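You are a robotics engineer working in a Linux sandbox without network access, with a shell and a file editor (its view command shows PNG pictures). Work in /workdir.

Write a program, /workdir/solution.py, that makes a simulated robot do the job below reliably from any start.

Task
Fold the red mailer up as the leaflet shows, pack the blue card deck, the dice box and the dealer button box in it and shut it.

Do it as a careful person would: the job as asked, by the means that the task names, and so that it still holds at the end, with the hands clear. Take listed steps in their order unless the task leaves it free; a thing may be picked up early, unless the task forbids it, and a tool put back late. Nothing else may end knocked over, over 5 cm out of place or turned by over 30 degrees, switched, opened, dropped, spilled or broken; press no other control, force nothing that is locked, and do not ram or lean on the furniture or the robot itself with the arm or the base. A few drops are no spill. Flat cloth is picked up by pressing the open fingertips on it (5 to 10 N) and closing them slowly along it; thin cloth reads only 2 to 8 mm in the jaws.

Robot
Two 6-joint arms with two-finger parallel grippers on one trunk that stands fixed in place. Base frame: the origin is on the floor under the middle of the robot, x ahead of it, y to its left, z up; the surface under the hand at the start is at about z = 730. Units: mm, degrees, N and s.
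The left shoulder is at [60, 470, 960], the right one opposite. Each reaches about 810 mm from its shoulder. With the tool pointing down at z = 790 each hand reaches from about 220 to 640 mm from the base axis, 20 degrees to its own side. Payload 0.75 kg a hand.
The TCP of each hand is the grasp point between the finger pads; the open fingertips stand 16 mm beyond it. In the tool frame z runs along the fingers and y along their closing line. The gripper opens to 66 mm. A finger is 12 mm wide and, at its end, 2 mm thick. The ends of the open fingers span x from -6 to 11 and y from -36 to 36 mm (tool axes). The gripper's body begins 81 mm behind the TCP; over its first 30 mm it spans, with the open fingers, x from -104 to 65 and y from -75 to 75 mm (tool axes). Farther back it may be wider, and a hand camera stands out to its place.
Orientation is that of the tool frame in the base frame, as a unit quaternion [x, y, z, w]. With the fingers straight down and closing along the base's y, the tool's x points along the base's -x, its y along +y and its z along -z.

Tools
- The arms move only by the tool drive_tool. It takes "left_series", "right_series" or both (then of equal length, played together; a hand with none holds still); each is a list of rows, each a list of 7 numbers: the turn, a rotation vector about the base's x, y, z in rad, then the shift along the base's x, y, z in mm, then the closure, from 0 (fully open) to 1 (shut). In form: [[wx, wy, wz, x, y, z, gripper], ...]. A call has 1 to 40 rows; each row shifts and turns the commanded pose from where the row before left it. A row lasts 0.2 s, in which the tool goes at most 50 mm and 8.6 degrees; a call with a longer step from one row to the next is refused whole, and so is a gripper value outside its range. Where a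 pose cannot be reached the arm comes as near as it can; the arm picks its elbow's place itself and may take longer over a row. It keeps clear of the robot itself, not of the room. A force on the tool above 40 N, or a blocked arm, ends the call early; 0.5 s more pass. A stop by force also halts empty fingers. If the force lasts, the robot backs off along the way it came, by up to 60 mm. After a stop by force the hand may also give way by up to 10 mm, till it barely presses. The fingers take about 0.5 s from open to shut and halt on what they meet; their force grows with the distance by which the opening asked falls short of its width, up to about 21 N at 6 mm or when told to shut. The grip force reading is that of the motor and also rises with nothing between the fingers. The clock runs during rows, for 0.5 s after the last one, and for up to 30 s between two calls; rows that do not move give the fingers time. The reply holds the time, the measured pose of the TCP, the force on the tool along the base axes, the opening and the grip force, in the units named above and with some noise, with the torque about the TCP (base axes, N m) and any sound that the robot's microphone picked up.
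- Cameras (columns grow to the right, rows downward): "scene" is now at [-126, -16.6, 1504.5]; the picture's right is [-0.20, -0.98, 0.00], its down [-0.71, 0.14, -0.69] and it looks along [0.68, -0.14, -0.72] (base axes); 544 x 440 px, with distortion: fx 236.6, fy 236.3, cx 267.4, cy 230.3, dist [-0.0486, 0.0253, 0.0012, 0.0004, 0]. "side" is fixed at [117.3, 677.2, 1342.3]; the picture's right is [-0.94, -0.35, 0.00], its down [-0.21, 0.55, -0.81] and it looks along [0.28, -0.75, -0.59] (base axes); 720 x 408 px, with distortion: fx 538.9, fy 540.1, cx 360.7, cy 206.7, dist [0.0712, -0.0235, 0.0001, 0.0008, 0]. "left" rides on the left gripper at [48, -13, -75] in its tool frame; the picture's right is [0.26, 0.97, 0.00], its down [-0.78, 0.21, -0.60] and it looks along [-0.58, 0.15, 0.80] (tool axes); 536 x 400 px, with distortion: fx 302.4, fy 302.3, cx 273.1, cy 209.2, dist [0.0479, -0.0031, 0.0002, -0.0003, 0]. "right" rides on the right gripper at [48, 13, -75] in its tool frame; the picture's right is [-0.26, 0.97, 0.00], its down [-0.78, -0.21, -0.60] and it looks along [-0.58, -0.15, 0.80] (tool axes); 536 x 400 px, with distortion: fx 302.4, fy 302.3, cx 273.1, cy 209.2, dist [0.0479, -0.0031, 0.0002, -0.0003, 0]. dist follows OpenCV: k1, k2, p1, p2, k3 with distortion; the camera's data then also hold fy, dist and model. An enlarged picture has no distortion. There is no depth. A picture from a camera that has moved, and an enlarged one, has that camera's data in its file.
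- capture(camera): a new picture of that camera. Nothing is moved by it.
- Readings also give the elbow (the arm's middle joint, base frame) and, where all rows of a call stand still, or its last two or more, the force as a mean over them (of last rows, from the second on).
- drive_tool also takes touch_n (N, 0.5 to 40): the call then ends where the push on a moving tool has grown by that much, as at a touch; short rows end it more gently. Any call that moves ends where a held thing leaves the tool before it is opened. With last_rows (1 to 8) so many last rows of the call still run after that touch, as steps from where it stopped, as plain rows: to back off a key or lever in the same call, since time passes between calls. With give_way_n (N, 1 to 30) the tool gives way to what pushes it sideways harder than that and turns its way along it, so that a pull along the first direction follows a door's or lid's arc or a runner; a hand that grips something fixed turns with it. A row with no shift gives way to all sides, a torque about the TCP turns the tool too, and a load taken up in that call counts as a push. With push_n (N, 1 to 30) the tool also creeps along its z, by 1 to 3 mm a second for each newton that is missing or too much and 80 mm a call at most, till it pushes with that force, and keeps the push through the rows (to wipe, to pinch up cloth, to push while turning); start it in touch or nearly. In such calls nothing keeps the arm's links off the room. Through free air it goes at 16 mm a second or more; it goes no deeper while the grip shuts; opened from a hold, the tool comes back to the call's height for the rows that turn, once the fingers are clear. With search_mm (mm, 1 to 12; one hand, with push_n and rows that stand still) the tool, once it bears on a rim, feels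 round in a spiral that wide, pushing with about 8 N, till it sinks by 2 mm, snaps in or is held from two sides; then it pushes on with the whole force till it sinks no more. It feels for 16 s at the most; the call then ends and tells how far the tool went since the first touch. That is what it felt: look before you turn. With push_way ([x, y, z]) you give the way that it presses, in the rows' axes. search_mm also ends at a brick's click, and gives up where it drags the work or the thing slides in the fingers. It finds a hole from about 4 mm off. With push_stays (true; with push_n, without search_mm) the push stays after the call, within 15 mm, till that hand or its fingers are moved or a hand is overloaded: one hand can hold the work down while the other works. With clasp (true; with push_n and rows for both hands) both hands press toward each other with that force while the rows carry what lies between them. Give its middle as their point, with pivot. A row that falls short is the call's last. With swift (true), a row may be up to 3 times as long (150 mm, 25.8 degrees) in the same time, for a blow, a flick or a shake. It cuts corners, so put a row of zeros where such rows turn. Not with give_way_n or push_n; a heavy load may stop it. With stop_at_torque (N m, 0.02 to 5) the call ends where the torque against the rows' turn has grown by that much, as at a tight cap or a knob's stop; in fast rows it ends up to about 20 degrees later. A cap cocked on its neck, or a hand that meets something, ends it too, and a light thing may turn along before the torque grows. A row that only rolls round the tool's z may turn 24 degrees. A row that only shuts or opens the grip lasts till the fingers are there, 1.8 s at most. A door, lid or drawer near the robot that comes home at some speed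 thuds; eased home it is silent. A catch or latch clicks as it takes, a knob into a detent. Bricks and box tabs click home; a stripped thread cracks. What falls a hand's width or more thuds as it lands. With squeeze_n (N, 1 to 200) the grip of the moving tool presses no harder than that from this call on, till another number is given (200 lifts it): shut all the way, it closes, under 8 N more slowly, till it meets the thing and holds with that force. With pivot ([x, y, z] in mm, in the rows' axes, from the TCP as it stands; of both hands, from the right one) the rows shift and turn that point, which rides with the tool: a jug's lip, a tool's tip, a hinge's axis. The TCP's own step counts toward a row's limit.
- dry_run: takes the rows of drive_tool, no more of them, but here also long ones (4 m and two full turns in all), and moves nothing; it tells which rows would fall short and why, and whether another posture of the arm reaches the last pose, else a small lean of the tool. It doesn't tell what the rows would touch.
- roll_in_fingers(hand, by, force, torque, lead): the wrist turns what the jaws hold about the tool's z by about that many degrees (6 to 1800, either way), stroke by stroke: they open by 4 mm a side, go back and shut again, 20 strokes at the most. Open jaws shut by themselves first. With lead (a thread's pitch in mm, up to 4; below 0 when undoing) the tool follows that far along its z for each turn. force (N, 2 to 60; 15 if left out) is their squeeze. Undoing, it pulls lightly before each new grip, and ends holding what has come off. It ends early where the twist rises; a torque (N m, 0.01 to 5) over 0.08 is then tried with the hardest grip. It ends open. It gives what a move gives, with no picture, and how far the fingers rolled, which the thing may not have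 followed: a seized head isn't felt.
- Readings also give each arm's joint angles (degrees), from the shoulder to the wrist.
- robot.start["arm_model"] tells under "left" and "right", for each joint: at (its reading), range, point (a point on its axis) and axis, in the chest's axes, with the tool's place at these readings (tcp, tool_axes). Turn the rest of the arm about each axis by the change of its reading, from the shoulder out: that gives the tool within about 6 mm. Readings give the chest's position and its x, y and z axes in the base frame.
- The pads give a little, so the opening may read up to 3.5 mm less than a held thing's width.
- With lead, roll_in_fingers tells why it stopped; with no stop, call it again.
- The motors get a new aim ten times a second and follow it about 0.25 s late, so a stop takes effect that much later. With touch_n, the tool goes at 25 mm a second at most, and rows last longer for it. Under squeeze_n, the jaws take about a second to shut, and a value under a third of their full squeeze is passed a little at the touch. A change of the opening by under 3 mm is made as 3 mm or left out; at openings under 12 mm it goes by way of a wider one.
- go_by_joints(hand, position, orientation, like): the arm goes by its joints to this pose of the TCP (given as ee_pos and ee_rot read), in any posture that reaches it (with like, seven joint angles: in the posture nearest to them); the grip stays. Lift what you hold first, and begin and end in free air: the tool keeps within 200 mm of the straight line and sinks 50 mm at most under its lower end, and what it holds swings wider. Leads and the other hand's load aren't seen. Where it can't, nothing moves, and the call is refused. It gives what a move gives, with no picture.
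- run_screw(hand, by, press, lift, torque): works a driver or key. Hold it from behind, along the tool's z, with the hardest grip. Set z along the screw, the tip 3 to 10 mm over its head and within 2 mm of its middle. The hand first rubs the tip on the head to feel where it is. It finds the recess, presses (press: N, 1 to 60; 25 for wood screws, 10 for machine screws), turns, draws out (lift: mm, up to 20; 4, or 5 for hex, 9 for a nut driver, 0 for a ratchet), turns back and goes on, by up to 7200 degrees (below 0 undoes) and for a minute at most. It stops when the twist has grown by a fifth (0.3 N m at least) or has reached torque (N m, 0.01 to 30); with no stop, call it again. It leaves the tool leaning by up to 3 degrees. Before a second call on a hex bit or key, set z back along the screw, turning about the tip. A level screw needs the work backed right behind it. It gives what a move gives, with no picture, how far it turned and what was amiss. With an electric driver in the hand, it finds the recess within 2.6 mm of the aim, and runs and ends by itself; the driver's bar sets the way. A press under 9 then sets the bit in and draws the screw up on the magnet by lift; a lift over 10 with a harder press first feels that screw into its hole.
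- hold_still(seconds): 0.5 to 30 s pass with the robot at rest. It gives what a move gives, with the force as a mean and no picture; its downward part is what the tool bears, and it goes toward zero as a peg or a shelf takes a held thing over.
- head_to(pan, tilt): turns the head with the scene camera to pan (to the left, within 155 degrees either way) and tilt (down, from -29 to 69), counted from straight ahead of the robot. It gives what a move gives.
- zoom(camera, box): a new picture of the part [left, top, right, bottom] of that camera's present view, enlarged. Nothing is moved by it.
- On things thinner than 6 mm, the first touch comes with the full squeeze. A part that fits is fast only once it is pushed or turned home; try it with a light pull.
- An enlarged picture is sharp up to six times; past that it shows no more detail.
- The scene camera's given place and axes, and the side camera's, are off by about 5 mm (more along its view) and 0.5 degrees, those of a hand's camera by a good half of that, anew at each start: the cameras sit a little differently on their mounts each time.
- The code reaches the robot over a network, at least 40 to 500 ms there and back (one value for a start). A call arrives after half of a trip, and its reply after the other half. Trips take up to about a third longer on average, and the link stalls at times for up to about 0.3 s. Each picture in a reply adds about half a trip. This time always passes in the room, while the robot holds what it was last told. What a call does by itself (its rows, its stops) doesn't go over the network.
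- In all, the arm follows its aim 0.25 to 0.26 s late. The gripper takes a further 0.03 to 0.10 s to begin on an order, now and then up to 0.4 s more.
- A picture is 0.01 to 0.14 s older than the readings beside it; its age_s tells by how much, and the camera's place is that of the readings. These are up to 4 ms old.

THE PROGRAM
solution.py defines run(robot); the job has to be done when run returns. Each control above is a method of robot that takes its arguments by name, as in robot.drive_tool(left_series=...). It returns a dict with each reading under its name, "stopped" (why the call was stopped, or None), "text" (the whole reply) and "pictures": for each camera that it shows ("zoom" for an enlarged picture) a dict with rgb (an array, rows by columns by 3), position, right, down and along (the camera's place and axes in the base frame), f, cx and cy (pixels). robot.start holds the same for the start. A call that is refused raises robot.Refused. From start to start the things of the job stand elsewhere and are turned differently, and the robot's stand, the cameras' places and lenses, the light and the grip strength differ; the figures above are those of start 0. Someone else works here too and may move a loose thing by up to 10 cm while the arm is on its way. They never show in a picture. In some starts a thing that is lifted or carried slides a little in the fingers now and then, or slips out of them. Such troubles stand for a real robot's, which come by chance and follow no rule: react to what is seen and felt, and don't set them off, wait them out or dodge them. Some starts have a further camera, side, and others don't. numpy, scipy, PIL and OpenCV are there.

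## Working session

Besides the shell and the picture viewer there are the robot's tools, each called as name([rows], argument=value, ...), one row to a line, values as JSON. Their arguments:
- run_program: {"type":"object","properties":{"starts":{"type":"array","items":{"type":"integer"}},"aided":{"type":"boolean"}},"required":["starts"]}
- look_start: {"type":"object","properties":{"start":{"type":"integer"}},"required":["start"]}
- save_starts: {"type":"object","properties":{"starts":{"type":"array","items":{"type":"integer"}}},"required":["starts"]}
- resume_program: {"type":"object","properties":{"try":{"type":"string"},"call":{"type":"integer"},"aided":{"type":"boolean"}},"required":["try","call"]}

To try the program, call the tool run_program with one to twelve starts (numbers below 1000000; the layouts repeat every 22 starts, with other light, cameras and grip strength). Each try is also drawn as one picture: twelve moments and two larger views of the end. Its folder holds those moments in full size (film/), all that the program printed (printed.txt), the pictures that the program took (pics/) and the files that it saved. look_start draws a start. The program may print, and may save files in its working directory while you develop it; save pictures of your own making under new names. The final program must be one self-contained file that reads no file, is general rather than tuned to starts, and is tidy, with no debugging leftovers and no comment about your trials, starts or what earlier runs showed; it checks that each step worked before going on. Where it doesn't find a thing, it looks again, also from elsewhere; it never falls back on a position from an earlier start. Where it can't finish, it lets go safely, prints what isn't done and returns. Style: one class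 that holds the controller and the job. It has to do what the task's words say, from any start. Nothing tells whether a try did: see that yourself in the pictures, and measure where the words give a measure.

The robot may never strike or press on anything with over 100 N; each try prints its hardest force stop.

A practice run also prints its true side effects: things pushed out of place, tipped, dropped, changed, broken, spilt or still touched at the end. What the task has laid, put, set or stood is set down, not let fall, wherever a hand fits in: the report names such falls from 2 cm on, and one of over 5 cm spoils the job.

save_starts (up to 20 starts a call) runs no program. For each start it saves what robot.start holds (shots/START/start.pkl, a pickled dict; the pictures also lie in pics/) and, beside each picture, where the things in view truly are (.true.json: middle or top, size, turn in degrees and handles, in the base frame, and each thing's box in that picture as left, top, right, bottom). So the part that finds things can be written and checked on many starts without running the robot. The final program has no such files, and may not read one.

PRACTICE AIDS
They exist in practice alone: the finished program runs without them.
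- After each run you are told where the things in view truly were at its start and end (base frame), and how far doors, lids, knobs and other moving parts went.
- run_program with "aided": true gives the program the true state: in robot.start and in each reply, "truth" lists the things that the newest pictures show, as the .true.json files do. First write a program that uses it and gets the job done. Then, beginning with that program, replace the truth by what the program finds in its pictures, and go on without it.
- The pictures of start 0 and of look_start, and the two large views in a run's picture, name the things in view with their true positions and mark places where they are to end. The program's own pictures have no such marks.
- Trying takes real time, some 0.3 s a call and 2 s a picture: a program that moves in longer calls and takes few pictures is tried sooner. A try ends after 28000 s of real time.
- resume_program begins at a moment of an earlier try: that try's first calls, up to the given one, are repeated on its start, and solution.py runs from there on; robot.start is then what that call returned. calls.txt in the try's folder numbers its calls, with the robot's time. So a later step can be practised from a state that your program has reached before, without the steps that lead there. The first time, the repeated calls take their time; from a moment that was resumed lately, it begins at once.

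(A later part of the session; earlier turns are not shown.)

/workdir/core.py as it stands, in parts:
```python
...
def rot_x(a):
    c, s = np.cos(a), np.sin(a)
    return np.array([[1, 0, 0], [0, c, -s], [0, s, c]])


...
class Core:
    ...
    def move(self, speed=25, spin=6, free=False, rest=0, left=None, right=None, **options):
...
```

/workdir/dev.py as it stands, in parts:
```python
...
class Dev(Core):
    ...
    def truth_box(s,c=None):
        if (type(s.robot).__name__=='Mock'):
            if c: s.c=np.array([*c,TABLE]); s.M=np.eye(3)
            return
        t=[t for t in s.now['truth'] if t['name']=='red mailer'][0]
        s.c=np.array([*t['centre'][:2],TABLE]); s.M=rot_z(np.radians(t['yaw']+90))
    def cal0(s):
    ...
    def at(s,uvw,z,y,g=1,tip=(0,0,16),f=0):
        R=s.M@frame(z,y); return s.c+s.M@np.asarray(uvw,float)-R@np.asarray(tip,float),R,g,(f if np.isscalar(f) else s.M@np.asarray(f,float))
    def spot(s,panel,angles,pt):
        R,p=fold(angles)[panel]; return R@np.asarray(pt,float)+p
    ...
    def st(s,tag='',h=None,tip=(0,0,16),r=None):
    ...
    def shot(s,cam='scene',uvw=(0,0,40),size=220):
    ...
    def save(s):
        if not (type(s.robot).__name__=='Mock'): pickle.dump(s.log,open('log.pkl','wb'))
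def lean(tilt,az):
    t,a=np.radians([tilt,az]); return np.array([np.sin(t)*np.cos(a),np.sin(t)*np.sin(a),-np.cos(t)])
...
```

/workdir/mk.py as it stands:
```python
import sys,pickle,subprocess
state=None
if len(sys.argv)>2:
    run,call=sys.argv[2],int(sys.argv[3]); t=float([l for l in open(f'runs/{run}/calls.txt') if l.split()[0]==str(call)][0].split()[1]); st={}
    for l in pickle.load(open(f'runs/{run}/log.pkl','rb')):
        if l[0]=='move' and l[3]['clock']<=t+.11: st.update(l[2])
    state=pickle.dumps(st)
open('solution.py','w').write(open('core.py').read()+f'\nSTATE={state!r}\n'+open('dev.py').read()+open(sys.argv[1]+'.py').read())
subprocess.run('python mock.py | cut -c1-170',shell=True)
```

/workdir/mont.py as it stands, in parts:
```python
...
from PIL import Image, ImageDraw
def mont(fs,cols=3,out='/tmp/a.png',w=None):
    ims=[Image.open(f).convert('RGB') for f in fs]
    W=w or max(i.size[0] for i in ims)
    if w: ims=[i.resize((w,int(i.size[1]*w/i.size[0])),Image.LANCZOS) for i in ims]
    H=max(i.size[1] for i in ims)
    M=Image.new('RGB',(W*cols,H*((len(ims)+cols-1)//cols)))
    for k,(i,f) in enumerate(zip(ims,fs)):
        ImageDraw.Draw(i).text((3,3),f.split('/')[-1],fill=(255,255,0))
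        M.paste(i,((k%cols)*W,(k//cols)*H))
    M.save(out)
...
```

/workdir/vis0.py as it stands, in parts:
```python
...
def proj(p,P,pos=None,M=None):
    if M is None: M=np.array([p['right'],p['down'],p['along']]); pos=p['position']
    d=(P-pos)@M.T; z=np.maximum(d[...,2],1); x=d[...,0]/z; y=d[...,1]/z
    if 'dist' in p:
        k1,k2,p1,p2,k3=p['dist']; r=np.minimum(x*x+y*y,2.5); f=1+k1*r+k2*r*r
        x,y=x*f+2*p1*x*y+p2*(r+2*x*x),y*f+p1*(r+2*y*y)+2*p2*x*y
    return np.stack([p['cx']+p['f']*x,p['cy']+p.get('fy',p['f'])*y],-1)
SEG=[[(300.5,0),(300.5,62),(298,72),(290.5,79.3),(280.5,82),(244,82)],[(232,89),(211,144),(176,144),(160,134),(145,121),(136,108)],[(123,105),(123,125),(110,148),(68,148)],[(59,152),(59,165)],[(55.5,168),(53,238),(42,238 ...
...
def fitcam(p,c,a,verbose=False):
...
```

resume_program(try="032_start0", call=149, aided=true)

```text
start 0: the program ran to its end; ended at 411 s after 15 calls; force stops 0; side effects: mo box lid is still touched; mo box right inner is still touched; picture: runs/035_start0/film.png
truly, at the start (base frame, mm): red mailer middle [312.0, -46.0, 731.0], turned -83.0 degrees; blue card deck middle [551.0, 270.0, 739.0], turned -101.0 degrees; red mailer inside top [316.0, -45.0, 733.0], turned -83.0 degrees; dice box middle [527.0, -207.0, 739.0], turned 27.0 degrees; dealer button box middle [532.0, -305.0, 738.0], turned 78.0 degrees; red mailer left back ear middle [388.0, 86.0, 731.0], turned to 0.0 degrees (shut 90.0, open 0.0); red mailer left outer wall middle [295.0, 86.0, 731.0], turned to -0.0 degrees (shut 90.0, open 0.0); red mailer left wall top middle [291.0, 123.0, 731.0], turned to 0.0 degrees (shut 90.0, open 0.0); red mailer left inner wall middle [286.0, 159.0, 731.0], turned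 to 0.0 degrees (shut 90.0, open 0.0); red mailer back wall middle [404.0, -34.0, 731.0], turned to -0.0 degrees (shut 90.0, open 0.0); red mailer left front ear middle [206.0, 63.0, 731.0], turned to -0.0 degrees (shut 90.0, open 0.0); red mailer left lid wing middle [481.0, 89.0, 731.0], turned to 0.0 degrees (shut 90.0, open 0.0); red mailer right inner wall middle [338.0, -251.0, 731.0], turned to 0.0 degrees (shut 90.0, open 0.0); red mailer right wall top middle [333.0, -214.0, 731.0], turned to 0.0 degrees (shut 90.0, open 0.0); red mailer right back ear middle [418.0, -154.0, 731.0], turned to 0.0 degrees (shut 90.0, open 0.0); red mailer right outer wall middle [329.0, -177.0, 731.0], turned to -0.0 degrees (shut 90.0, open 0.0)
truly, at the end (base frame, mm): red mailer middle [356.0, 5.0, 731.0], turned -91.0 degrees; blue card deck middle [553.0, 286.0, 739.0], turned -120.0 degrees; red mailer inside top [360.0, 5.0, 733.0], turned -91.0 degrees; dice box middle [582.0, -193.0, 739.0], turned 9.0 degrees; dealer button box middle [532.0, -305.0, 738.0], turned 78.0 degrees; red mailer right outer wall middle [355.0, -93.0, 766.0], turned to 89.8 degrees (shut 90.0, open 0.0); red mailer right inner wall middle [355.0, -85.0, 769.0], turned to 108.0 degrees (shut 90.0, open 0.0); red mailer right front ear middle [321.0, -89.0, 765.0], turned to 89.6 degrees (shut 90.0, open 0.0); red mailer left lid wing middle [421.0, 117.0, 857.0], turned to 0.1 degrees (shut 90.0, open 0.0); red mailer right wall top middle [355.0, -90.0, 801.0], turned to 68.7 degrees (shut 90.0, open 0.0); red mailer right back ear middle [387.0, -90.0, 764.0], turned to 89.6 degrees (shut 90.0, open 0.0); red mailer lid middle [420.0, 5.0, 857.0], turned to -7.5 degrees (shut 90.0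, open 0.0); red mailer left back ear middle [389.0, 104.0, 764.0], turned to 81.8 degrees (shut 90.0, open 0.0); red mailer front wall middle [296.0, 6.0, 765.0], turned to 87.9 degrees (shut 90.0, open 0.0); red mailer right lid wing middle [419.0, -108.0, 857.0], turned to -1.4 degrees (shut 90.0, open 0.0); red mailer back wall middle [414.0, 5.0, 766.0], turned to 91.1 degrees (shut 90.0, open 0.0)
truly, parts that move: red mailer left back ear turns from 90 (shut) to 0 (open) degrees: 0 at the start, 0 to 81.8 on the way, 81.8 at the end; red mailer left outer wall turns from 90 (shut) to 0 (open) degrees: -0 at the start, -0 to 0.1 on the way, 0.1 at the end; red mailer left wall top turns from 90 (shut) to 0 (open) degrees: 0 at the start, -0.1 to 0 on the way, -0.1 at the end; red mailer left inner wall turns from 90 (shut) to 0 (open) degrees: 0 at the start, 0 to 0 on the way, -0 at the end; red mailer back wall turns from 90 (shut) to 0 (open) degrees: -0 at the start, -0 to 92.3 on the way, 91.1 at the end; red mailer left front ear turns from 90 (shut) to 0 (open) degrees: -0 at the start, -0 to 84.5 on the way, 84.5 at the end; red mailer left lid wing turns from 90 (shut) to 0 (open) degrees: 0 at the start, 0 to 0.1 on the way, 0.1 at the end; red mailer right inner wall turns from 90 (shut) to 0 (open) degrees: 0 at the start, 0 to 109.9 on the way, 108 at the end
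left       t=375 box [358.0, 2.0, 731.0] 1 tilt 0  LBE=81.8 LFE=84.5 LO=0.1 LT=-0.1 LW=0.1 RBE=84.1 RFE=88.2 RI=14.3 RO=42.2 RT=1.4 
around     t=385 box [358.0, 2.0, 731.0] 1 tilt 0 l:[129.3  72.2 101.1] F[-8.7  4.3  5.1] w65  B=60.6 LBE=81.8 LID=-15.0 LO=0.1 LW=0.1 RBE=84.1 RFE=88.2 RI=14.3 RO=42.2 RT=1.4 TK=8.3 
pinched    t=387 box [357.0, 2.0, 732.0] 1 tilt 0 l:[131.1  72.1 100.8] F[-2.7  2.5  1.9] w2  B=61.3 LBE=81.8 LID=-15.3 LW=0.1 RBE=84.1 RFE=88.2 RI=14.3 RO=42.1 RT=1.3 TK=8.3 
upright    t=390 box [358.0, 2.0, 732.0] 1 tilt 0 l:[ 62.5  73.1 124.9] F[ 6.9 -3.3 -7. ] w2  B=92.2 LBE=81.8 LFE=84.5 LID=-8.6 LO=0.1 LT=-0.1 LW=0.1 RI=14.3 RO=41.0 RT=1.3 TK=8.3 
pressed    t=392 box [358.0, 2.0, 731.0] 1 tilt 0 l:[ 62.4  73.2 125. ] F[2.5 0.5 4.9] w2  B=92.3 LBE=81.8 LFE=84.5 LID=-8.7 LO=0.1 LT=-0.1 LW=0.1 RI=14.2 RO=41.0 RT=1.3 TK=8.3 
up2        t=395 box [357.0, 2.0, 732.0] 1 tilt 0 r:[-10.7 -90.2  97.2] F[-5.2 -4.   1.8] w65  B=92.0 LBE=81.8 LID=-8.4 LW=0.1 RBE=89.5 RFE=89.5 RI=21.3 RO=89.6 RT=6.2 RW=-3.1 TK=8.3 
knee75     t=398 box [355.0, 4.0, 731.0] 0 tilt 0 r:[ -9.4 -64.7  87.1] F[-0.4 -3.8 -4. ] w47  F=88.0 LBE=81.8 LID=-8.2 LW=0.1 RBE=90.0 RFE=90.0 RI=31.2 RO=90.4 RT=36.8 RW=-1.4 TK=8.3 
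knee120    t=401 box [355.0, 4.0, 731.0] 0 tilt 0 r:[-11.1 -51.   53.8] F[-3.5 -7.9  4.6] w47  B=91.3 F=88.0 LBE=81.8 LID=-7.5 LW=0.1 RBE=89.7 RFE=89.8 RI=52.8 RO=90.2 RT=66.7 RW=-1.4 
knee165    t=404 box [356.0, 5.0, 731.0] -1 tilt 0 r:[-11.3 -71.   22. ] F[-2.7 -5.5  5.1] w26  B=91.1 F=88.0 LBE=81.8 LID=-7.5 LW=0.1 RBE=89.5 RFE=89.4 RI=82.0 RO=88.8 RT=80.6 RW=-1.4 
pinch      t=406 box [356.0, 6.0, 731.0] -1 tilt 0 r:[-11.2 -91.8  20.3] F[ 0.6  3.2 -0.7] w8  B=91.1 F=87.9 LBE=81.8 LID=-7.5 LW=0.1 RBE=89.6 RFE=89.6 RI=109.9 RO=90.0 RT=70.2 RW=-1.4 
press      t=408 box [356.0, 6.0, 731.0] -1 tilt 0 r:[-11.1 -92.1  20.1] F[ 0.6  2.5 15.5] w8  B=91.1 F=87.9 LBE=81.8 LID=-7.4 LW=0.1 RBE=89.6 RFE=89.6 RI=109.5 RO=90.0 RT=70.6 RW=-1.4 
opened     t=410 box [356.0, 5.0, 731.0] -1 tilt 0 r:[-12.4 -94.9  19.7] F[-1.7 -1.1  0.1] w20  B=91.1 F=87.9 LBE=81.8 LID=-7.5 LW=0.1 RBE=89.6 RFE=89.6 RI=109.2 RO=89.9 RT=69.3 RW=-1.4
```

```bash
cd /workdir; tail -9 runs/035_start0/calls.txt
cat > e27.py <<'EOF'
def run(robot):
    s=Dev(robot); s.cal0(); s.truth_box((356,5)); MOCK=type(robot).__name__=='Mock'
    h,H='right','left'; sg=-1; u=-11
    def T(v,w,tilt,g=0,finger=1,f=0,back=16):
        z=rot_x(-sg*np.radians(tilt))@lean(back,0); y=rot_x(-sg*np.radians(tilt))@[0,1,0]
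        return s.at((u,sg*v,w),z,y,g,(0,sg*finger*33*(1-g),16),f)
    if MOCK: s.move(right=[T(70,16,0,.6,-1)]); s.st('pre')
    s.move(**{h:[T(94.5,18,0,1,-1)]},rest=4,squeeze_n=10); s.st('pinch',h); print(s.now['right_grasp_force'])
    for w,f in((16,10),(14,18),(12,24),(9,28)):
        s.move(**{h:[T(94.5,w,0,1,-1,f)]},speed=2,rest=1); s.st(f'press{f}',h)
    s.move(**{h:[T(94.5,12,0,1,-1,0),T(79.5,12,0,.55,-1,0)]},rest=3,squeeze_n=200); s.st('opened',h)
    s.move(**{h:[T(65,16,0,.1,-1,0)]},rest=3); s.st('opened',h)
    s.shot('scene',uvw=(0,sg*60,40),size=170)
    s.save()
EOF
```

```text
156 395.1 s drive_tool
157 398.0 s drive_tool
158 401.0 s drive_tool
159 403.7 s drive_tool
160 405.6 s drive_tool
161 407.6 s drive_tool
162 410.1 s drive_tool
163 410.5 s capture
164 411.1 s zoom
```

```bash
cd /workdir; python mk.py e27 035_start0 159 | tail -3
```

```text
press28    l[54,27,69,0,86,54] r[59,38,97,-22,38,76] 
opened     l[54,27,69,0,86,54] r[59,38,97,-22,39,76] 
opened     l[54,27,69,0,86,54] r[59,37,98,-22,39,76] 
```

resume_program(try="035_start0", call=159, aided=true)

```text
start 0: the program ran to its end; ended at 417 s after 9 calls; force stops 0; side effects: mo box lid is still touched; mo box right inner is still touched; picture: runs/036_start0/film.png
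truly, at the start (base frame, mm): red mailer middle [312.0, -46.0, 731.0], turned -83.0 degrees; blue card deck middle [551.0, 270.0, 739.0], turned -101.0 degrees; red mailer inside top [316.0, -45.0, 733.0], turned -83.0 degrees; dice box middle [527.0, -207.0, 739.0], turned 27.0 degrees; dealer button box middle [532.0, -305.0, 738.0], turned 78.0 degrees; red mailer left back ear middle [388.0, 86.0, 731.0], turned to 0.0 degrees (shut 90.0, open 0.0); red mailer left outer wall middle [295.0, 86.0, 731.0], turned to -0.0 degrees (shut 90.0, open 0.0); red mailer left wall top middle [291.0, 123.0, 731.0], turned to 0.0 degrees (shut 90.0, open 0.0); red mailer left inner wall middle [286.0, 159.0, 731.0], turned to 0.0 degrees (shut 90.0, open 0.0); red mailer back wall middle [404.0, -34.0, 731.0], turned to -0.0 degrees (shut 90.0, open 0.0); red mailer left front ear middle [206.0, 63.0, 731.0], turned to -0.0 degrees (shut 90.0, open 0.0); red mailer left lid wing middle [481.0, 89.0, 731.0], turned to 0.0 degrees (shut 90.0, open 0.0); red mailer right inner wall middle [338.0, -251.0, 731.0], turned to 0.0 degrees (shut 90.0, open 0.0); red mailer right wall top middle [333.0, -214.0, 731.0], turned to 0.0 degrees (shut 90.0, open 0.0); red mailer right back ear middle [418.0, -154.0, 731.0], turned to 0.0 degrees (shut 90.0, open 0.0); red mailer right outer wall middle [329.0, -177.0, 731.0], turned to -0.0 degrees (shut 90.0, open 0.0)
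truly, at the end (base frame, mm): red mailer middle [355.0, 3.0, 731.0], turned -90.0 degrees; blue card deck middle [553.0, 286.0, 739.0], turned -120.0 degrees; red mailer inside top [359.0, 3.0, 733.0], turned -90.0 degrees; dice box middle [582.0, -193.0, 739.0], turned 9.0 degrees; dealer button box middle [532.0, -305.0, 738.0], turned 78.0 degrees; red mailer right front ear middle [321.0, -92.0, 765.0], turned to 89.3 degrees (shut 90.0, open 0.0); red mailer right outer wall middle [355.0, -96.0, 766.0], turned to 88.1 degrees (shut 90.0, open 0.0); red mailer left lid wing middle [419.0, 116.0, 857.0], turned to 0.1 degrees (shut 90.0, open 0.0); red mailer right inner wall middle [355.0, -76.0, 774.0], turned to 94.5 degrees (shut 90.0, open 0.0); red mailer right wall top middle [355.0, -94.0, 801.0], turned to 59.1 degrees (shut 90.0, open 0.0); red mailer right back ear middle [387.0, -92.0, 764.0], turned to 89.5 degrees (shut 90.0, open 0.0); red mailer lid middle [419.0, 3.0, 857.0], turned to -7.7 degrees (shut 90.0, open 0.0); red mailer left back ear middle [387.0, 102.0, 764.0], turned to 81.8 degrees (shut 90.0, open 0.0); red mailer front wall middle [295.0, 3.0, 765.0], turned to 88.0 degrees (shut 90.0, open 0.0); red mailer back wall middle [413.0, 3.0, 766.0], turned to 91.3 degrees (shut 90.0, open 0.0); red mailer tuck flap middle [425.0, 3.0, 944.0], turned to 8.1 degrees (shut 90.0, open 0.0)
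truly, parts that move: red mailer left back ear turns from 90 (shut) to 0 (open) degrees: 0 at the start, 0 to 81.8 on the way, 81.8 at the end; red mailer left outer wall turns from 90 (shut) to 0 (open) degrees: -0 at the start, -0 to 0.1 on the way, 0.1 at the end; red mailer left wall top turns from 90 (shut) to 0 (open) degrees: 0 at the start, -0.1 to 0 on the way, -0.1 at the end; red mailer left inner wall turns from 90 (shut) to 0 (open) degrees: 0 at the start, 0 to 0 on the way, -0 at the end; red mailer back wall turns from 90 (shut) to 0 (open) degrees: -0 at the start, -0 to 92.3 on the way, 91.3 at the end; red mailer left front ear turns from 90 (shut) to 0 (open) degrees: -0 at the start, -0 to 84.5 on the way, 84.5 at the end; red mailer left lid wing turns from 90 (shut) to 0 (open) degrees: 0 at the start, 0 to 0.1 on the way, 0.1 at the end; red mailer right inner wall turns from 90 (shut) to 0 (open) degrees: 0 at the start, 0 to 110.8 on the way, 94.5 at the end
pinch      t=406 box [355.0, 5.0, 731.0] -1 tilt 0 r:[ -8.5 -92.5  20.5] F[6.3 6.2 0.1] w16  B=91.1 F=88.0 LBE=81.8 LID=-7.5 LW=0.1 RBE=89.5 RFE=89.5 RI=97.9 RO=89.4 RT=74.2 RW=-1.4 
9.7
press10    t=407 box [355.0, 5.0, 731.0] -1 tilt 0 r:[-11.3 -96.5  11.7] F[3.5 2.  9. ] w9  B=91.2 F=88.0 LBE=81.8 LID=-7.6 LW=0.1 RBE=89.6 RFE=89.6 RI=110.8 RO=90.0 RT=69.2 TK=8.1 
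press18    t=409 box [355.0, 5.0, 731.0] -1 tilt 0 r:[-11.6 -96.5   8.1] F[ 0.7 -0.9 13.9] w9  B=91.2 F=88.0 LBE=81.8 LID=-7.6 LW=0.1 RBE=89.6 RFE=89.6 RI=110.7 RO=90.0 RT=69.3 TK=8.1 
press24    t=410 box [355.0, 5.0, 731.0] -1 tilt 0 r:[-12.8 -96.7   4.4] F[ 1.7  2.8 17.9] w9  B=91.2 F=88.0 LBE=81.8 LID=-7.6 LW=0.1 RBE=89.6 RFE=89.6 RI=110.6 RO=90.0 RT=69.5 TK=8.1 
press28    t=412 box [355.0, 5.0, 731.0] -1 tilt 0 r:[-12.6 -96.7   4.2] F[ 1.3  0.1 26.5] w9  B=91.2 F=88.0 LBE=81.8 LID=-7.6 LW=0.1 RBE=89.6 RFE=89.6 RI=110.6 RO=90.0 RT=69.5 TK=8.1 
opened     t=414 box [354.0, 4.0, 731.0] -1 tilt 0 r:[-13.2 -94.   10.1] F[ 1.3  1.7 -5.8] w30  B=91.2 F=88.0 LBE=81.8 LID=-7.8 LW=0.1 RBE=89.5 RFE=89.5 RI=103.2 RO=89.3 RT=65.5 TK=8.1 
opened     t=416 box [355.0, 3.0, 731.0] 0 tilt 0 r:[-14.5 -93.7  13.4] F[ 3.3  8.2 -6.8] w60  B=91.3 F=88.0 LBE=81.8 LID=-7.7 LW=0.1 RBE=89.5 RFE=89.3 RI=94.5 RO=88.1 RT=59.1 TK=8.1
```

```bash
cd /workdir
cat > e28.py <<'EOF'
def run(robot):
    s=Dev(robot); s.cal0(); s.truth_box((358,2)); MOCK=type(robot).__name__=='Mock'
    h,H='right','left'; sg=-1; u=-12
    def T(v,w,tilt,g=0,finger=1,f=0,back=0):
        z=rot_x(-sg*np.radians(tilt))@lean(back,0); y=rot_x(-sg*np.radians(tilt))@[0,1,0]
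        return s.at((u,sg*v,w),z,y,g,(0,sg*finger*33*(1-g),16),f)
    def on(o,k,r):
        t=np.interp(k,[0,35,70,120,150,180],[0,10,40,85,100,90])
        p=s.spot(h+' inner',{h+' outer':o,h+' top':t,h+' inner':k-t},(0,sg*(173+r),-2.5)); return sg*p[1],p[2]
    tip=lambda finger,g=0:(0,sg*finger*33*(1-g),16)
    def K(k,r,t,back):
        v,w=on(90,k,r); F=130/(r+5); a=np.radians(k)
        return T(v,w,t,max(0,1-(101-v)/np.cos(np.radians(t))/66),-1,(0,-sg*max(F*np.cos(a),2),-F*np.sin(a)),back=back)
    if MOCK: s.move(right=[T(225,100,62,0,-1)]); s.st('pre')
    s.move(**{h:[T(*on(o,k,r),t,0,-1,back=bk) for o,k,r,t,bk in((40,15,22,62,0),(55,20,18,62,0),(72,25,15,62,0),(90,30,14,60,0))]},speed=12); s.st('up2',h,tip(-1))
    def seg(*keys):
        path=[K(*a) for a in keys]; s.move(**{h:path},speed=3); s.st(f'knee{keys[-1][0]}',h,tip(-1,path[-1][2]))
    seg((45,15,54,0),(60,16,47,1),(75,17.5,38,3))
    seg((90,19,28,7),(105,20.5,19,12),(120,22,11,16))
    seg((135,24,6,16),(150,26,2,16))
    s.move(**{h:[T(93,42,0,1,-1,back=16)]},speed=4,rest=3); s.st('pinch',h)
    for w,f in((34,15),(26,22),(18,24),(10,24)):
        s.move(**{h:[T(94,w,0,1,-1,f,back=16)]},speed=3); s.st(f'slide{w}',h)
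    s.move(**{h:[T(94.5,12,0,1,-1,0,back=16),T(79.5,12,0,.55,-1,0,back=16)]},rest=3); s.st('opened',h)
    s.save()
EOF
python mk.py e28 035_start0 155 | tail -3
```

```text
slide18    l[54,27,69,0,86,54] r[59,36,98,-22,39,75] 
slide10    l[54,27,69,0,86,54] r[59,38,98,-22,38,76] 
opened     l[54,27,69,0,86,54] r[59,37,98,-22,38,76] 
```

resume_program(try="035_start0", call=155, aided=true)

```text
start 0: the program ran to its end; ended at 419 s after 10 calls; force stops 6, the hardest at 44 N; side effects: mo box lid is still touched; mo box left dust is still touched; mo box right roll is still touched; mo box right inner is still touched; picture: runs/037_start0/film.png
truly, at the start (base frame, mm): red mailer middle [312.0, -46.0, 731.0], turned -83.0 degrees; blue card deck middle [551.0, 270.0, 739.0], turned -101.0 degrees; red mailer inside top [316.0, -45.0, 733.0], turned -83.0 degrees; dice box middle [527.0, -207.0, 739.0], turned 27.0 degrees; dealer button box middle [532.0, -305.0, 738.0], turned 78.0 degrees; red mailer left back ear middle [388.0, 86.0, 731.0], turned to 0.0 degrees (shut 90.0, open 0.0); red mailer left outer wall middle [295.0, 86.0, 731.0], turned to -0.0 degrees (shut 90.0, open 0.0); red mailer left wall top middle [291.0, 123.0, 731.0], turned to 0.0 degrees (shut 90.0, open 0.0); red mailer left inner wall middle [286.0, 159.0, 731.0], turned to 0.0 degrees (shut 90.0, open 0.0); red mailer back wall middle [404.0, -34.0, 731.0], turned to -0.0 degrees (shut 90.0, open 0.0); red mailer left front ear middle [206.0, 63.0, 731.0], turned to -0.0 degrees (shut 90.0, open 0.0); red mailer left lid wing middle [481.0, 89.0, 731.0], turned to 0.0 degrees (shut 90.0, open 0.0); red mailer right inner wall middle [338.0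, -251.0, 731.0], turned to 0.0 degrees (shut 90.0, open 0.0); red mailer right wall top middle [333.0, -214.0, 731.0], turned to 0.0 degrees (shut 90.0, open 0.0); red mailer right back ear middle [418.0, -154.0, 731.0], turned to 0.0 degrees (shut 90.0, open 0.0); red mailer right outer wall middle [329.0, -177.0, 731.0], turned to -0.0 degrees (shut 90.0, open 0.0)
truly, at the end (base frame, mm): red mailer middle [361.0, 26.0, 731.0], turned -97.0 degrees; blue card deck middle [553.0, 286.0, 739.0], turned -120.0 degrees; red mailer inside top [365.0, 26.0, 733.0], turned -97.0 degrees; dice box middle [582.0, -193.0, 739.0], turned 9.0 degrees; dealer button box middle [532.0, -305.0, 738.0], turned 78.0 degrees; red mailer right inner wall middle [351.0, -59.0, 838.0], turned to 7.9 degrees (shut 90.0, open 0.0); red mailer right wall top middle [350.0, -70.0, 803.0], turned to 9.9 degrees (shut 90.0, open 0.0); red mailer left lid wing middle [435.0, 131.0, 857.0], turned to 3.7 degrees (shut 90.0, open 0.0); red mailer right outer wall middle [350.0, -71.0, 766.0], turned to 90.4 degrees (shut 90.0, open 0.0); red mailer right back ear middle [382.0, -71.0, 763.0], turned to 90.5 degrees (shut 90.0, open 0.0); red mailer right lid wing middle [412.0, -92.0, 857.0], turned to -1.5 degrees (shut 90.0, open 0.0); red mailer right front ear middle [317.0, -64.0, 765.0], turned to 91.0 degrees (shut 90.0, open 0.0); red mailer lid middle [424.0, 19.0, 857.0], turned to -7.7 degrees (shut 90.0, open 0.0); red mailer left back ear middle [404.0, 121.0, 763.0], turned to 81.8 degrees (shut 90.0, open 0.0); red mailer tuck flap middle [429.0, 19.0, 944.0], turned to 7.4 degrees (shut 90.0, open 0.0); red mailer back wall middle [419.0, 20.0, 766.0], turned to 91.7 degrees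 (shut 90.0, open 0.0)
truly, parts that move: red mailer left back ear turns from 90 (shut) to 0 (open) degrees: 0 at the start, 0 to 81.8 on the way, 81.8 at the end; red mailer left outer wall turns from 90 (shut) to 0 (open) degrees: -0 at the start, -0 to 0.1 on the way, 0.1 at the end; red mailer left wall top turns from 90 (shut) to 0 (open) degrees: 0 at the start, -0.1 to 0 on the way, -0.1 at the end; red mailer left inner wall turns from 90 (shut) to 0 (open) degrees: 0 at the start, 0 to 0 on the way, -0 at the end; red mailer back wall turns from 90 (shut) to 0 (open) degrees: -0 at the start, -0 to 92.3 on the way, 91.7 at the end; red mailer left front ear turns from 90 (shut) to 0 (open) degrees: -0 at the start, -0 to 84.5 on the way, 84.5 at the end; red mailer left lid wing turns from 90 (shut) to 0 (open) degrees: 0 at the start, 0 to 5.4 on the way, 3.7 at the end; red mailer right inner wall turns from 90 (shut) to 0 (open) degrees: 0 at the start, 0 to 21.3 on the way, 7.9 at the end
 box [357.0, 24.0, 731.0] -8 tilt 0 r:[ -3.1 -74.1  77.3] F[-12.9 -24.9  27.9] w29  B=91.4 LBE=81.8 LID=-7.6 LW=5.2 RBE=112.1 RFE=112.4 RI=11.8 RO=91.0 RT=25.6 RW=-1.5 TK=8.3 
  !! ['stopped in row 3 (right hand): the force on the tool passed its limit at 40 N (the readings are from after the stop); the commanded pose is now the measured one']
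knee150    t=402 box [360.0, 26.0, 732.0] -8 tilt 0 r:[ -1.5 -76.   77. ] F[2.6 2.2 3.4] w32  B=91.5 LBE=81.8 LID=-7.7 LW=5.4 RBE=102.5 RFE=102.7 RI=21.3 RO=90.7 RT=21.3 RW=-1.5 TK=8.2 
pinch      t=405 box [361.0, 26.0, 731.0] -7 tilt 0 r:[  0.7 -79.6  78.4] F[ -8.4 -14.8  23.6] w0  B=91.3 LBE=81.8 LID=-7.4 LW=4.3 RBE=89.4 RFE=89.2 RI=11.3 RO=86.9 RT=12.2 RW=-1.5 TK=8.3 
  !! ['stopped in row 3 (right hand): the force on the tool passed its limit at 44 N (the readings are from after the stop); the commanded pose is now the measured one']
slide34    t=407 box [361.0, 26.0, 731.0] -7 tilt 0 r:[  0.8 -78.5  78.4] F[-0.6 -2.6  2. ] w0  B=91.5 LBE=81.8 LID=-7.5 LW=4.0 RBE=89.5 RFE=89.3 RI=11.3 RO=87.8 RT=11.2 RW=-1.5 TK=7.8 
  !! ['stopped in row 14 (right hand): the force on the tool passed its limit at 40 N (the readings are from after the stop); the commanded pose is now the measured one']
slide26    t=410 box [361.0, 26.0, 731.0] -7 tilt 0 r:[  0.3 -77.4  77.7] F[-1.1 -2.8  1.7] w0  B=91.7 LBE=81.8 LID=-7.6 LW=3.8 RBE=89.5 RFE=89.4 RI=11.1 RO=88.7 RT=9.9 RW=-1.5 TK=7.5 
  !! ['stopped in row 13 (right hand): the force on the tool passed its limit at 40 N (the readings are from after the stop); the commanded pose is now the measured one']
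slide18    t=414 box [361.0, 26.0, 732.0] -7 tilt 0 r:[  0.7 -75.2  78.5] F[-1.5 -2.6  2.9] w0  B=91.6 LBE=81.8 LID=-7.7 LW=3.8 RBE=89.9 RFE=89.9 RI=11.6 RO=90.3 RT=7.4 RW=-1.5 TK=7.4 
  !! ['stopped in row 11 (right hand): the force on the tool passed its limit at 40 N (the readings are from after the stop); the commanded pose is now the measured one']
slide10    t=417 box [361.0, 26.0, 732.0] -7 tilt 0 r:[  1.  -74.6  78.8] F[-1.5 -2.4  1.5] w0  B=91.6 LBE=81.8 LID=-7.7 LW=3.7 RBE=90.0 RFE=90.0 RI=11.7 RO=90.3 RT=7.2 RW=-1.5 TK=7.4 
  !! ['stopped in row 5 (right hand): the force on the tool passed its limit at 44 N (the readings are from after the stop); the commanded pose is now the measured one']
opened     t=419 box [361.0, 26.0, 731.0] -7 tilt 0 r:[  1.6 -74.5  78.1] F[-0.2 -2.7  2.8] w0  B=91.7 LBE=81.8 LID=-7.7 LW=3.7 RBE=91.0 RFE=91.5 RI=7.6 RO=90.4 RT=10.2 RW=-1.5 TK=7.4
```

```bash
cd /workdir; head -4 runs/037_start0/printed.txt | cut -c1-200
```

```text
up2        t=395 box [357.0, 2.0, 731.0] 1 tilt 0 r:[ -9.7 -93.7  89.7] F[-1.1 -3.6 -5.6] w65  B=92.0 LBE=81.8 LID=-8.4 LW=0.1 RBE=89.5 RFE=89.5 RI=20.5 RO=89.6 RT=5.9 RW=-2.8 TK=8.3 
knee75     t=399 box [351.0, 15.0, 731.0] -6 tilt 0 r:[ -9.4 -85.5  75.6] F[ -3.5 -12.9   0.5] w29  B=91.5 LBE=81.8 LID=-8.6 LW=2.8 RBE=96.1 RFE=96.1 RI=14.2 RO=90.6 RT=10.9 RW=-1.5 TK=8.3 
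knee120    t=401 box [357.0, 24.0, 731.0] -8 tilt 0 r:[ -3.1 -74.1  77.3] F[-12.9 -24.9  27.9] w29  B=91.4 LBE=81.8 LID=-7.6 LW=5.2 RBE=112.1 RFE=112.4 RI=11.8 RO=91.0 RT=25.6 RW=-1.5 TK=8.3 
  !! ['stopped in row 3 (right hand): the force on the tool passed its limit at 40 N (the readings are from after the stop); the commanded pose is now the measured one']
```

```bash
cd /workdir; cat vis0.py; cat ba.py
```

```text
import numpy as np,cv2
from scipy.spatial.transform import Rotation as Rot
from scipy.ndimage import map_coordinates
from scipy.optimize import least_squares
def proj(p,P,pos=None,M=None):
    if M is None: M=np.array([p['right'],p['down'],p['along']]); pos=p['position']
    d=(P-pos)@M.T; z=np.maximum(d[...,2],1); x=d[...,0]/z; y=d[...,1]/z
    if 'dist' in p:
        k1,k2,p1,p2,k3=p['dist']; r=np.minimum(x*x+y*y,2.5); f=1+k1*r+k2*r*r
        x,y=x*f+2*p1*x*y+p2*(r+2*x*x),y*f+p1*(r+2*y*y)+2*p2*x*y
    return np.stack([p['cx']+p['f']*x,p['cy']+p.get('fy',p['f'])*y],-1)
SEG=[[(300.5,0),(300.5,62),(298,72),(290.5,79.3),(280.5,82),(244,82)],[(232,89),(211,144),(176,144),(160,134),(145,121),(136,108)],[(123,105),(123,125),(110,148),(68,148)],[(59,152),(59,165)],[(55.5,168),(53,238),(42,238)],[(20,238),(-20,238)],[(-42,238),(-53,238),(-55.5,168)],[(-59,165),(-59,152)],[(-68,148),(-110,148),(-123,125),(-123,98)],[(-126,94),(-126,12)]]
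def outline(step=4):
    P=[];N=[]
    for s in SEG:
        for a,b in zip(s[:-1],s[1:]):
            a=np.array(a,float);b=np.array(b,float);L=np.linalg.norm(b-a);n=max(1,int(L/step));t=(b-a)/L
            for f in (np.arange(n)+.5)/n:
                for sg in(1,-1): P.append((a+f*(b-a))*[1,sg]); N.append(np.array([t[1],-t[0]])*[1,sg])
    return np.array(P),np.array(N)
def redness(rgb):
    f=rgb.astype('f4'); return (f[...,0]-(f[...,1]+f[...,2])/2)/(f.sum(2)/3+25)
def fitcam(p,c,a,verbose=False):
    P,N=outline(); Rm=np.array([[np.cos(a),-np.sin(a),0],[np.sin(a),np.cos(a),0],[0,0,1]])
    W=np.c_[P,np.zeros(len(P))]@Rm.T+[c[0],c[1],733]; Nw=np.c_[N,np.zeros(len(N))]@Rm.T
    W[((p['position']-W)*Nw).sum(1)>0,2]=730
    red=redness(p['rgb']); gray=p['rgb'].astype('f4').mean(2); H,Wd=red.shape
    M0=np.array([p['right'],p['down'],p['along']]); x=np.zeros(6)
    cam=lambda x:(p['position']+x[:3],M0@Rot.from_rotvec(x[3:]/300).as_matrix().T)
    for rad in(22,14,8,4,3,3):
        uv=proj(p,W,*cam(x)); t=proj(p,W+np.cross([0,0,1],Nw),*cam(x))-uv; n=np.c_[t[:,1],-t[:,0]]; n/=np.linalg.norm(n,axis=1)[:,None]+1e-9
        n*=np.sign(((proj(p,W+Nw,*cam(x))-uv)*n).sum(1))[:,None]
        s=np.arange(-rad-3,rad+3.01,.5); S=uv[:,None]+s[None,:,None]*n[:,None]
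        pr=map_coordinates(red,[S[...,1],S[...,0]],order=1,cval=np.nan); g=map_coordinates(gray,[S[...,1],S[...,0]],order=1)
        d=(pr[:,:-6]-pr[:,6:]); d=np.nan_to_num(d); d[g[:,6:]<.75*g[:,:-6]]=0
        k=d.argmax(1); i=np.arange(len(k)); ok=(d[i,k]>.3)&(k>0)&(k<d.shape[1]-1)
        kk=np.clip(k,1,d.shape[1]-2); a0,b0,c0=d[i,kk-1],d[i,kk],d[i,kk+1]
        off=s[kk+3]+.5*np.clip(.5*(a0-c0)/(a0-2*b0+c0-1e-9),-1,1)
        T=uv+off[:,None]*n
        if ok.sum()<30: return None
        r=least_squares(lambda x:np.r_[((proj(p,W[ok],*cam(x))-T[ok])*n[ok]).sum(1),x*.03],x,loss='cauchy',f_scale=rad/5); x=r.x
    e=r.fun[:-6]
    return cam(x),(np.abs(e)<1).sum(),np.median(np.abs(e)),x,np.sqrt(np.diag(np.linalg.inv(r.jac.T@r.jac)))
import pickle,numpy as np,sys,cv2,time
sys.path.insert(0,'.')
import vis0
from vis0 import proj,redness,fitcam
from core import *
np.set_printoptions(precision=2,suppress=True,linewidth=200)
SEG=vis0.SEG
SEG[2]=[(123,105),(123,125),(110,150),(68,150)]
P0,N0=vis0.outline(4)
def match(p,pos,M,W,Nw,rad=3):
    red=redness(p['rgb']); gray=p['rgb'].astype('f4').mean(2)
    uv=proj(p,W,pos,M); t=proj(p,W+np.cross([0,0,1],Nw),pos,M)-uv; n=np.c_[t[:,1],-t[:,0]]; n/=np.linalg.norm(n,axis=1)[:,None]+1e-9
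    n*=np.sign(((proj(p,W+Nw,pos,M)-uv)*n).sum(1))[:,None]
    s=np.arange(-rad-3,rad+3.01,.5); S=uv[:,None]+s[None,:,None]*n[:,None]
    pr=map_coordinates(red,[S[...,1],S[...,0]],order=1,cval=np.nan); g=map_coordinates(gray,[S[...,1],S[...,0]],order=1)
    d=np.nan_to_num(pr[:,:-6]-pr[:,6:]); d[g[:,6:]<.75*g[:,:-6]]=0
    k=d.argmax(1); i=np.arange(len(k)); ok=(d[i,k]>.3)&(k>0)&(k<d.shape[1]-1)
    kk=np.clip(k,1,d.shape[1]-2); a0,b0,c0=d[i,kk-1],d[i,kk],d[i,kk+1]
    off=s[kk+3]+.5*np.clip(.5*(a0-c0)/(a0-2*b0+c0-1e-9),-1,1)
    return ok,uv+off[:,None]*n,n
RES=[]
for run,c,a in(('004_start0',(312.2,-45.6),7.3),('004_start5',(291,-51),-.9)):
  log=pickle.load(open(f'runs/{run}/log.pkl','rb')); a=np.radians(a); Rm=rot_z(a)
  for h in SIDE:
    D=[]
    for l in log:
        if l[0]=='cap' and l[1]==h:
            f=fitcam(l[2],c,a)
            if f is None or f[1]<60 or f[2]>.6: continue
            p=l[2]; Nw=np.c_[N0,0*N0[:,0]]@Rm.T; W=np.c_[P0,0*P0[:,0]]@Rm.T+[*c,733]; W[((p['position']-W)*Nw).sum(1)>0,2]=730
            ok,T,n=match(p,*f[0],W,Nw); q=np.radians(np.delete(l[4][h+'_joint angles'],2))
            tp=np.array(l[4][h+'_ee_pos']); tR=Rot.from_quat(l[4][h+'_ee_rot']).as_matrix()
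            D.append((p,W[ok],Nw[ok],T[ok],n[ok],q,weight_torque(h,q),tR.T@(p['position']-tp),np.array([p['right'],p['down'],p['along']])@tR,np.nonzero(ok)[0]))
    def res(x,sep=False):
        out=[]
        for p,W,Nw,T,n,q,g,cp,cM,_ in D:
            tp,tR=forward(h,q+np.radians(x[:6]-x[6:12]*g)); tp=tp+x[18:21]
            W=(W-[*c,0])*[1+x[21]/100,1+x[21]/100,1]+[*c,0]+Nw*x[22]
            out.append(((proj(p,W,tp+tR@(cp+x[12:15]),cM@turn(np.radians(x[15:18]))@tR.T)-T)*n).sum(1))
        if sep: return out
        return np.r_[np.concatenate(out)*.3,x[:6]/2,x[6:12]/[1,.5,.5,1,1,1],x[12:15]/2,x[15:18]/.3,x[18:21]/.7]
    x=np.zeros(23); r=least_squares(res,x,loss='soft_l1',f_scale=.5,max_nfev=30); x=r.x
    print(run,h,len(D),'off',x[:6],'flex',x[6:12],'\n   cam',x[12:18],'base',x[18:21],'scale,grow',x[21:],'\n   rms',np.array([np.median(np.abs(o)) for o in res(x,True)]).round(1))
```

```bash
cd /workdir; cat > /tmp/rect.py <<'EOF'
import sys; sys.path.insert(0,'/workdir')
import pickle,numpy as np,cv2
import vis0
from vis0 import *
vis0.SEG[:]=[[(u*1.008,v*1.008) for u,v in s] for s in vis0.SEG]
log=pickle.load(open('runs/004_start0/log.pkl','rb')); c=(312.2,-45.6); a=np.radians(7.3)
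Rm=np.array([[np.cos(a),-np.sin(a),0],[np.sin(a),np.cos(a),0],[0,0,1]])
out=[]
for l in log:
    if l[0]=='cap' and l[1] in('left','right'):
        p=l[2]; f=fitcam(p,c,a)
        if f is None or f[1]<60: continue
        for sg in(1,-1):
          for v0 in(91,240):
            U,V=np.meshgrid(np.arange(-60,60,.125),np.arange(-10,10,.125)+v0)
            W=np.stack([U,V*sg,0*U],-1)@Rm.T+[*c,733]; uv=proj(p,W,*f[0])
            if uv.min()<0 or uv[...,0].max()>535 or uv[...,1].max()>399: continue
            d=f[0][0]-W[80,480]; im=cv2.remap(p['rgb'],uv[...,0].astype('f4'),uv[...,1].astype('f4'),cv2.INTER_CUBIC).copy()
            for k in(-8,-4,0,4,8): cv2.line(im,(470,80+8*k),(490,80+8*k),(255,255,0))
            cv2.putText(im,f'{sg*v0} cam {(Rm.T@d).round()}',(5,20),0,.5,(255,255,255))
            out.append((v0,np.linalg.norm(d),im))
A=[o[2] for o in sorted([o for o in out if o[0]==91],key=lambda o:o[1])[:4]]; B=[o[2] for o in sorted([o for o in out if o[0]==240],key=lambda o:o[1])[:2]]
cv2.imwrite('/tmp/a.png',np.vstack(A+B)[...,::-1])
EOF
python /tmp/rect.py
```

```text
(no output)
```

View /tmp/a.png

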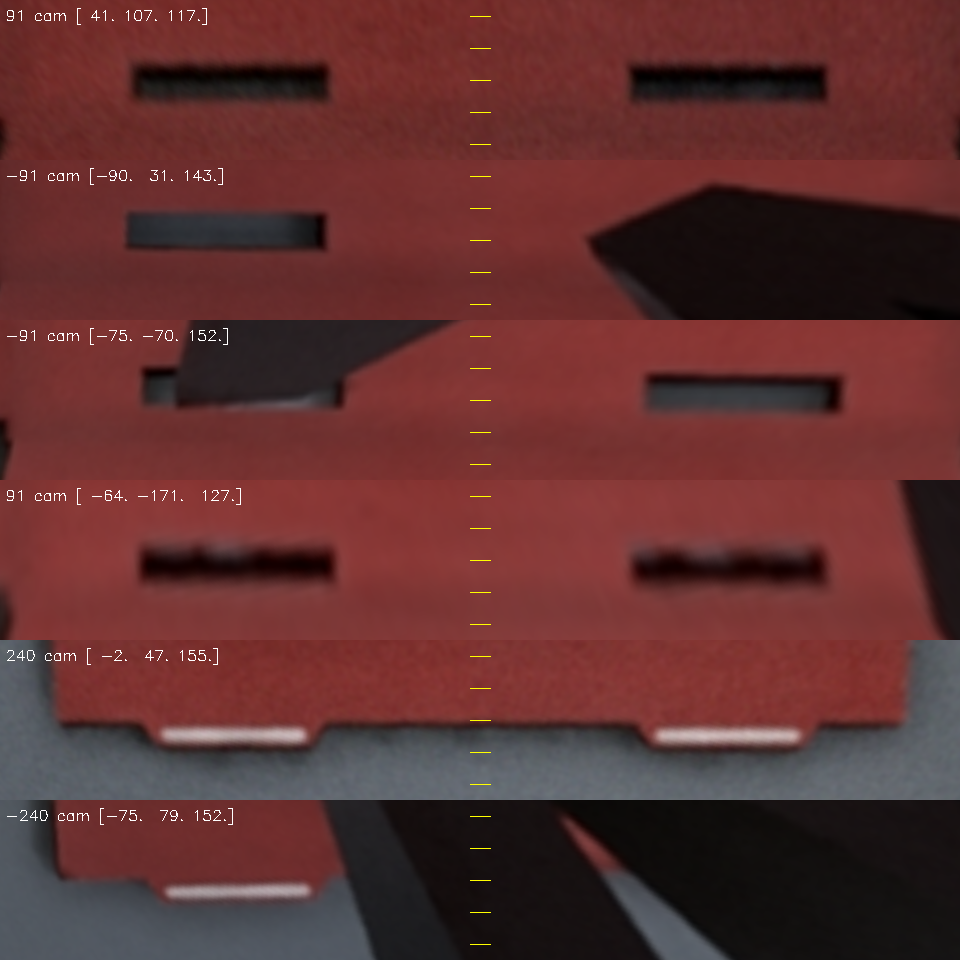

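```bash
cd /workdir
cat > e29.py <<'EOF'
def run(robot):
    s=Dev(robot); s.cal0(); s.truth_box((358,2)); MOCK=type(robot).__name__=='Mock'
    h,H='right','left'; sg=-1; u=-10
    def T(v,w,tilt,g=0,finger=1,f=0,back=16):
        z=rot_x(-sg*np.radians(tilt))@lean(back,0); y=rot_x(-sg*np.radians(tilt))@[0,1,0]
        return s.at((u,sg*v,w),z,y,g,(0,sg*finger*33*(1-g),16),f)
    def on(o,k,r):
        t=np.interp(k,[0,35,70,120,150,180],[0,10,40,70,95,90])
        p=s.spot(h+' inner',{h+' outer':o,h+' top':t,h+' inner':k-t},(0,sg*(173+r),-2.5)); return sg*p[1],p[2]
    tip=lambda finger,g=0:(0,sg*finger*33*(1-g),16)
    def K(k,r,t,ff=1):
        v,w=on(90,k,r); F=ff*130/(r+5); a=np.radians(k)
        return T(v,w,t,max(0,1-(100-v)/np.cos(np.radians(t))/66),-1,(0,-sg*2,-F*np.sin(a)))
    if MOCK: s.move(right=[K(120,43,11)]); s.st('pre')
    def seg(*keys):
        path=[K(*a) for a in keys]; s.move(**{h:path},speed=3); s.st(f'knee{keys[-1][0]}',h,tip(-1,path[-1][2]))
    seg((100,42,11,0),(90,30,11,0),(90,17,11,0))
    seg((105,18,10),(120,20,8),(135,23,4))
    seg((150,26,0),(162,30,-4))
    s.move(**{h:[T(93,39,-6,1,-1,8)]},rest=3,squeeze_n=14); s.st('pinch',h)
    for w,f in((30,16),(21,22),(13,24)):
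        s.move(**{h:[T(95,w,-6,1,-1,f)]},speed=3); s.st(f'slide{w}',h)
    s.move(**{h:[T(95,12,-4,1,-1,0),T(79.5,12,-2,.55,-1,0)]},rest=3,squeeze_n=200); s.st('opened',h)
    s.save()
EOF
python mk.py e29 035_start0 158 | tail -3
```

```text
slide21    l[54,27,69,0,86,54] r[60,39,93,-23,48,75] 
slide13    l[54,27,69,0,86,54] r[60,40,93,-23,47,75] 
opened     l[54,27,69,0,86,54] r[59,38,96,-23,41,75] 
```

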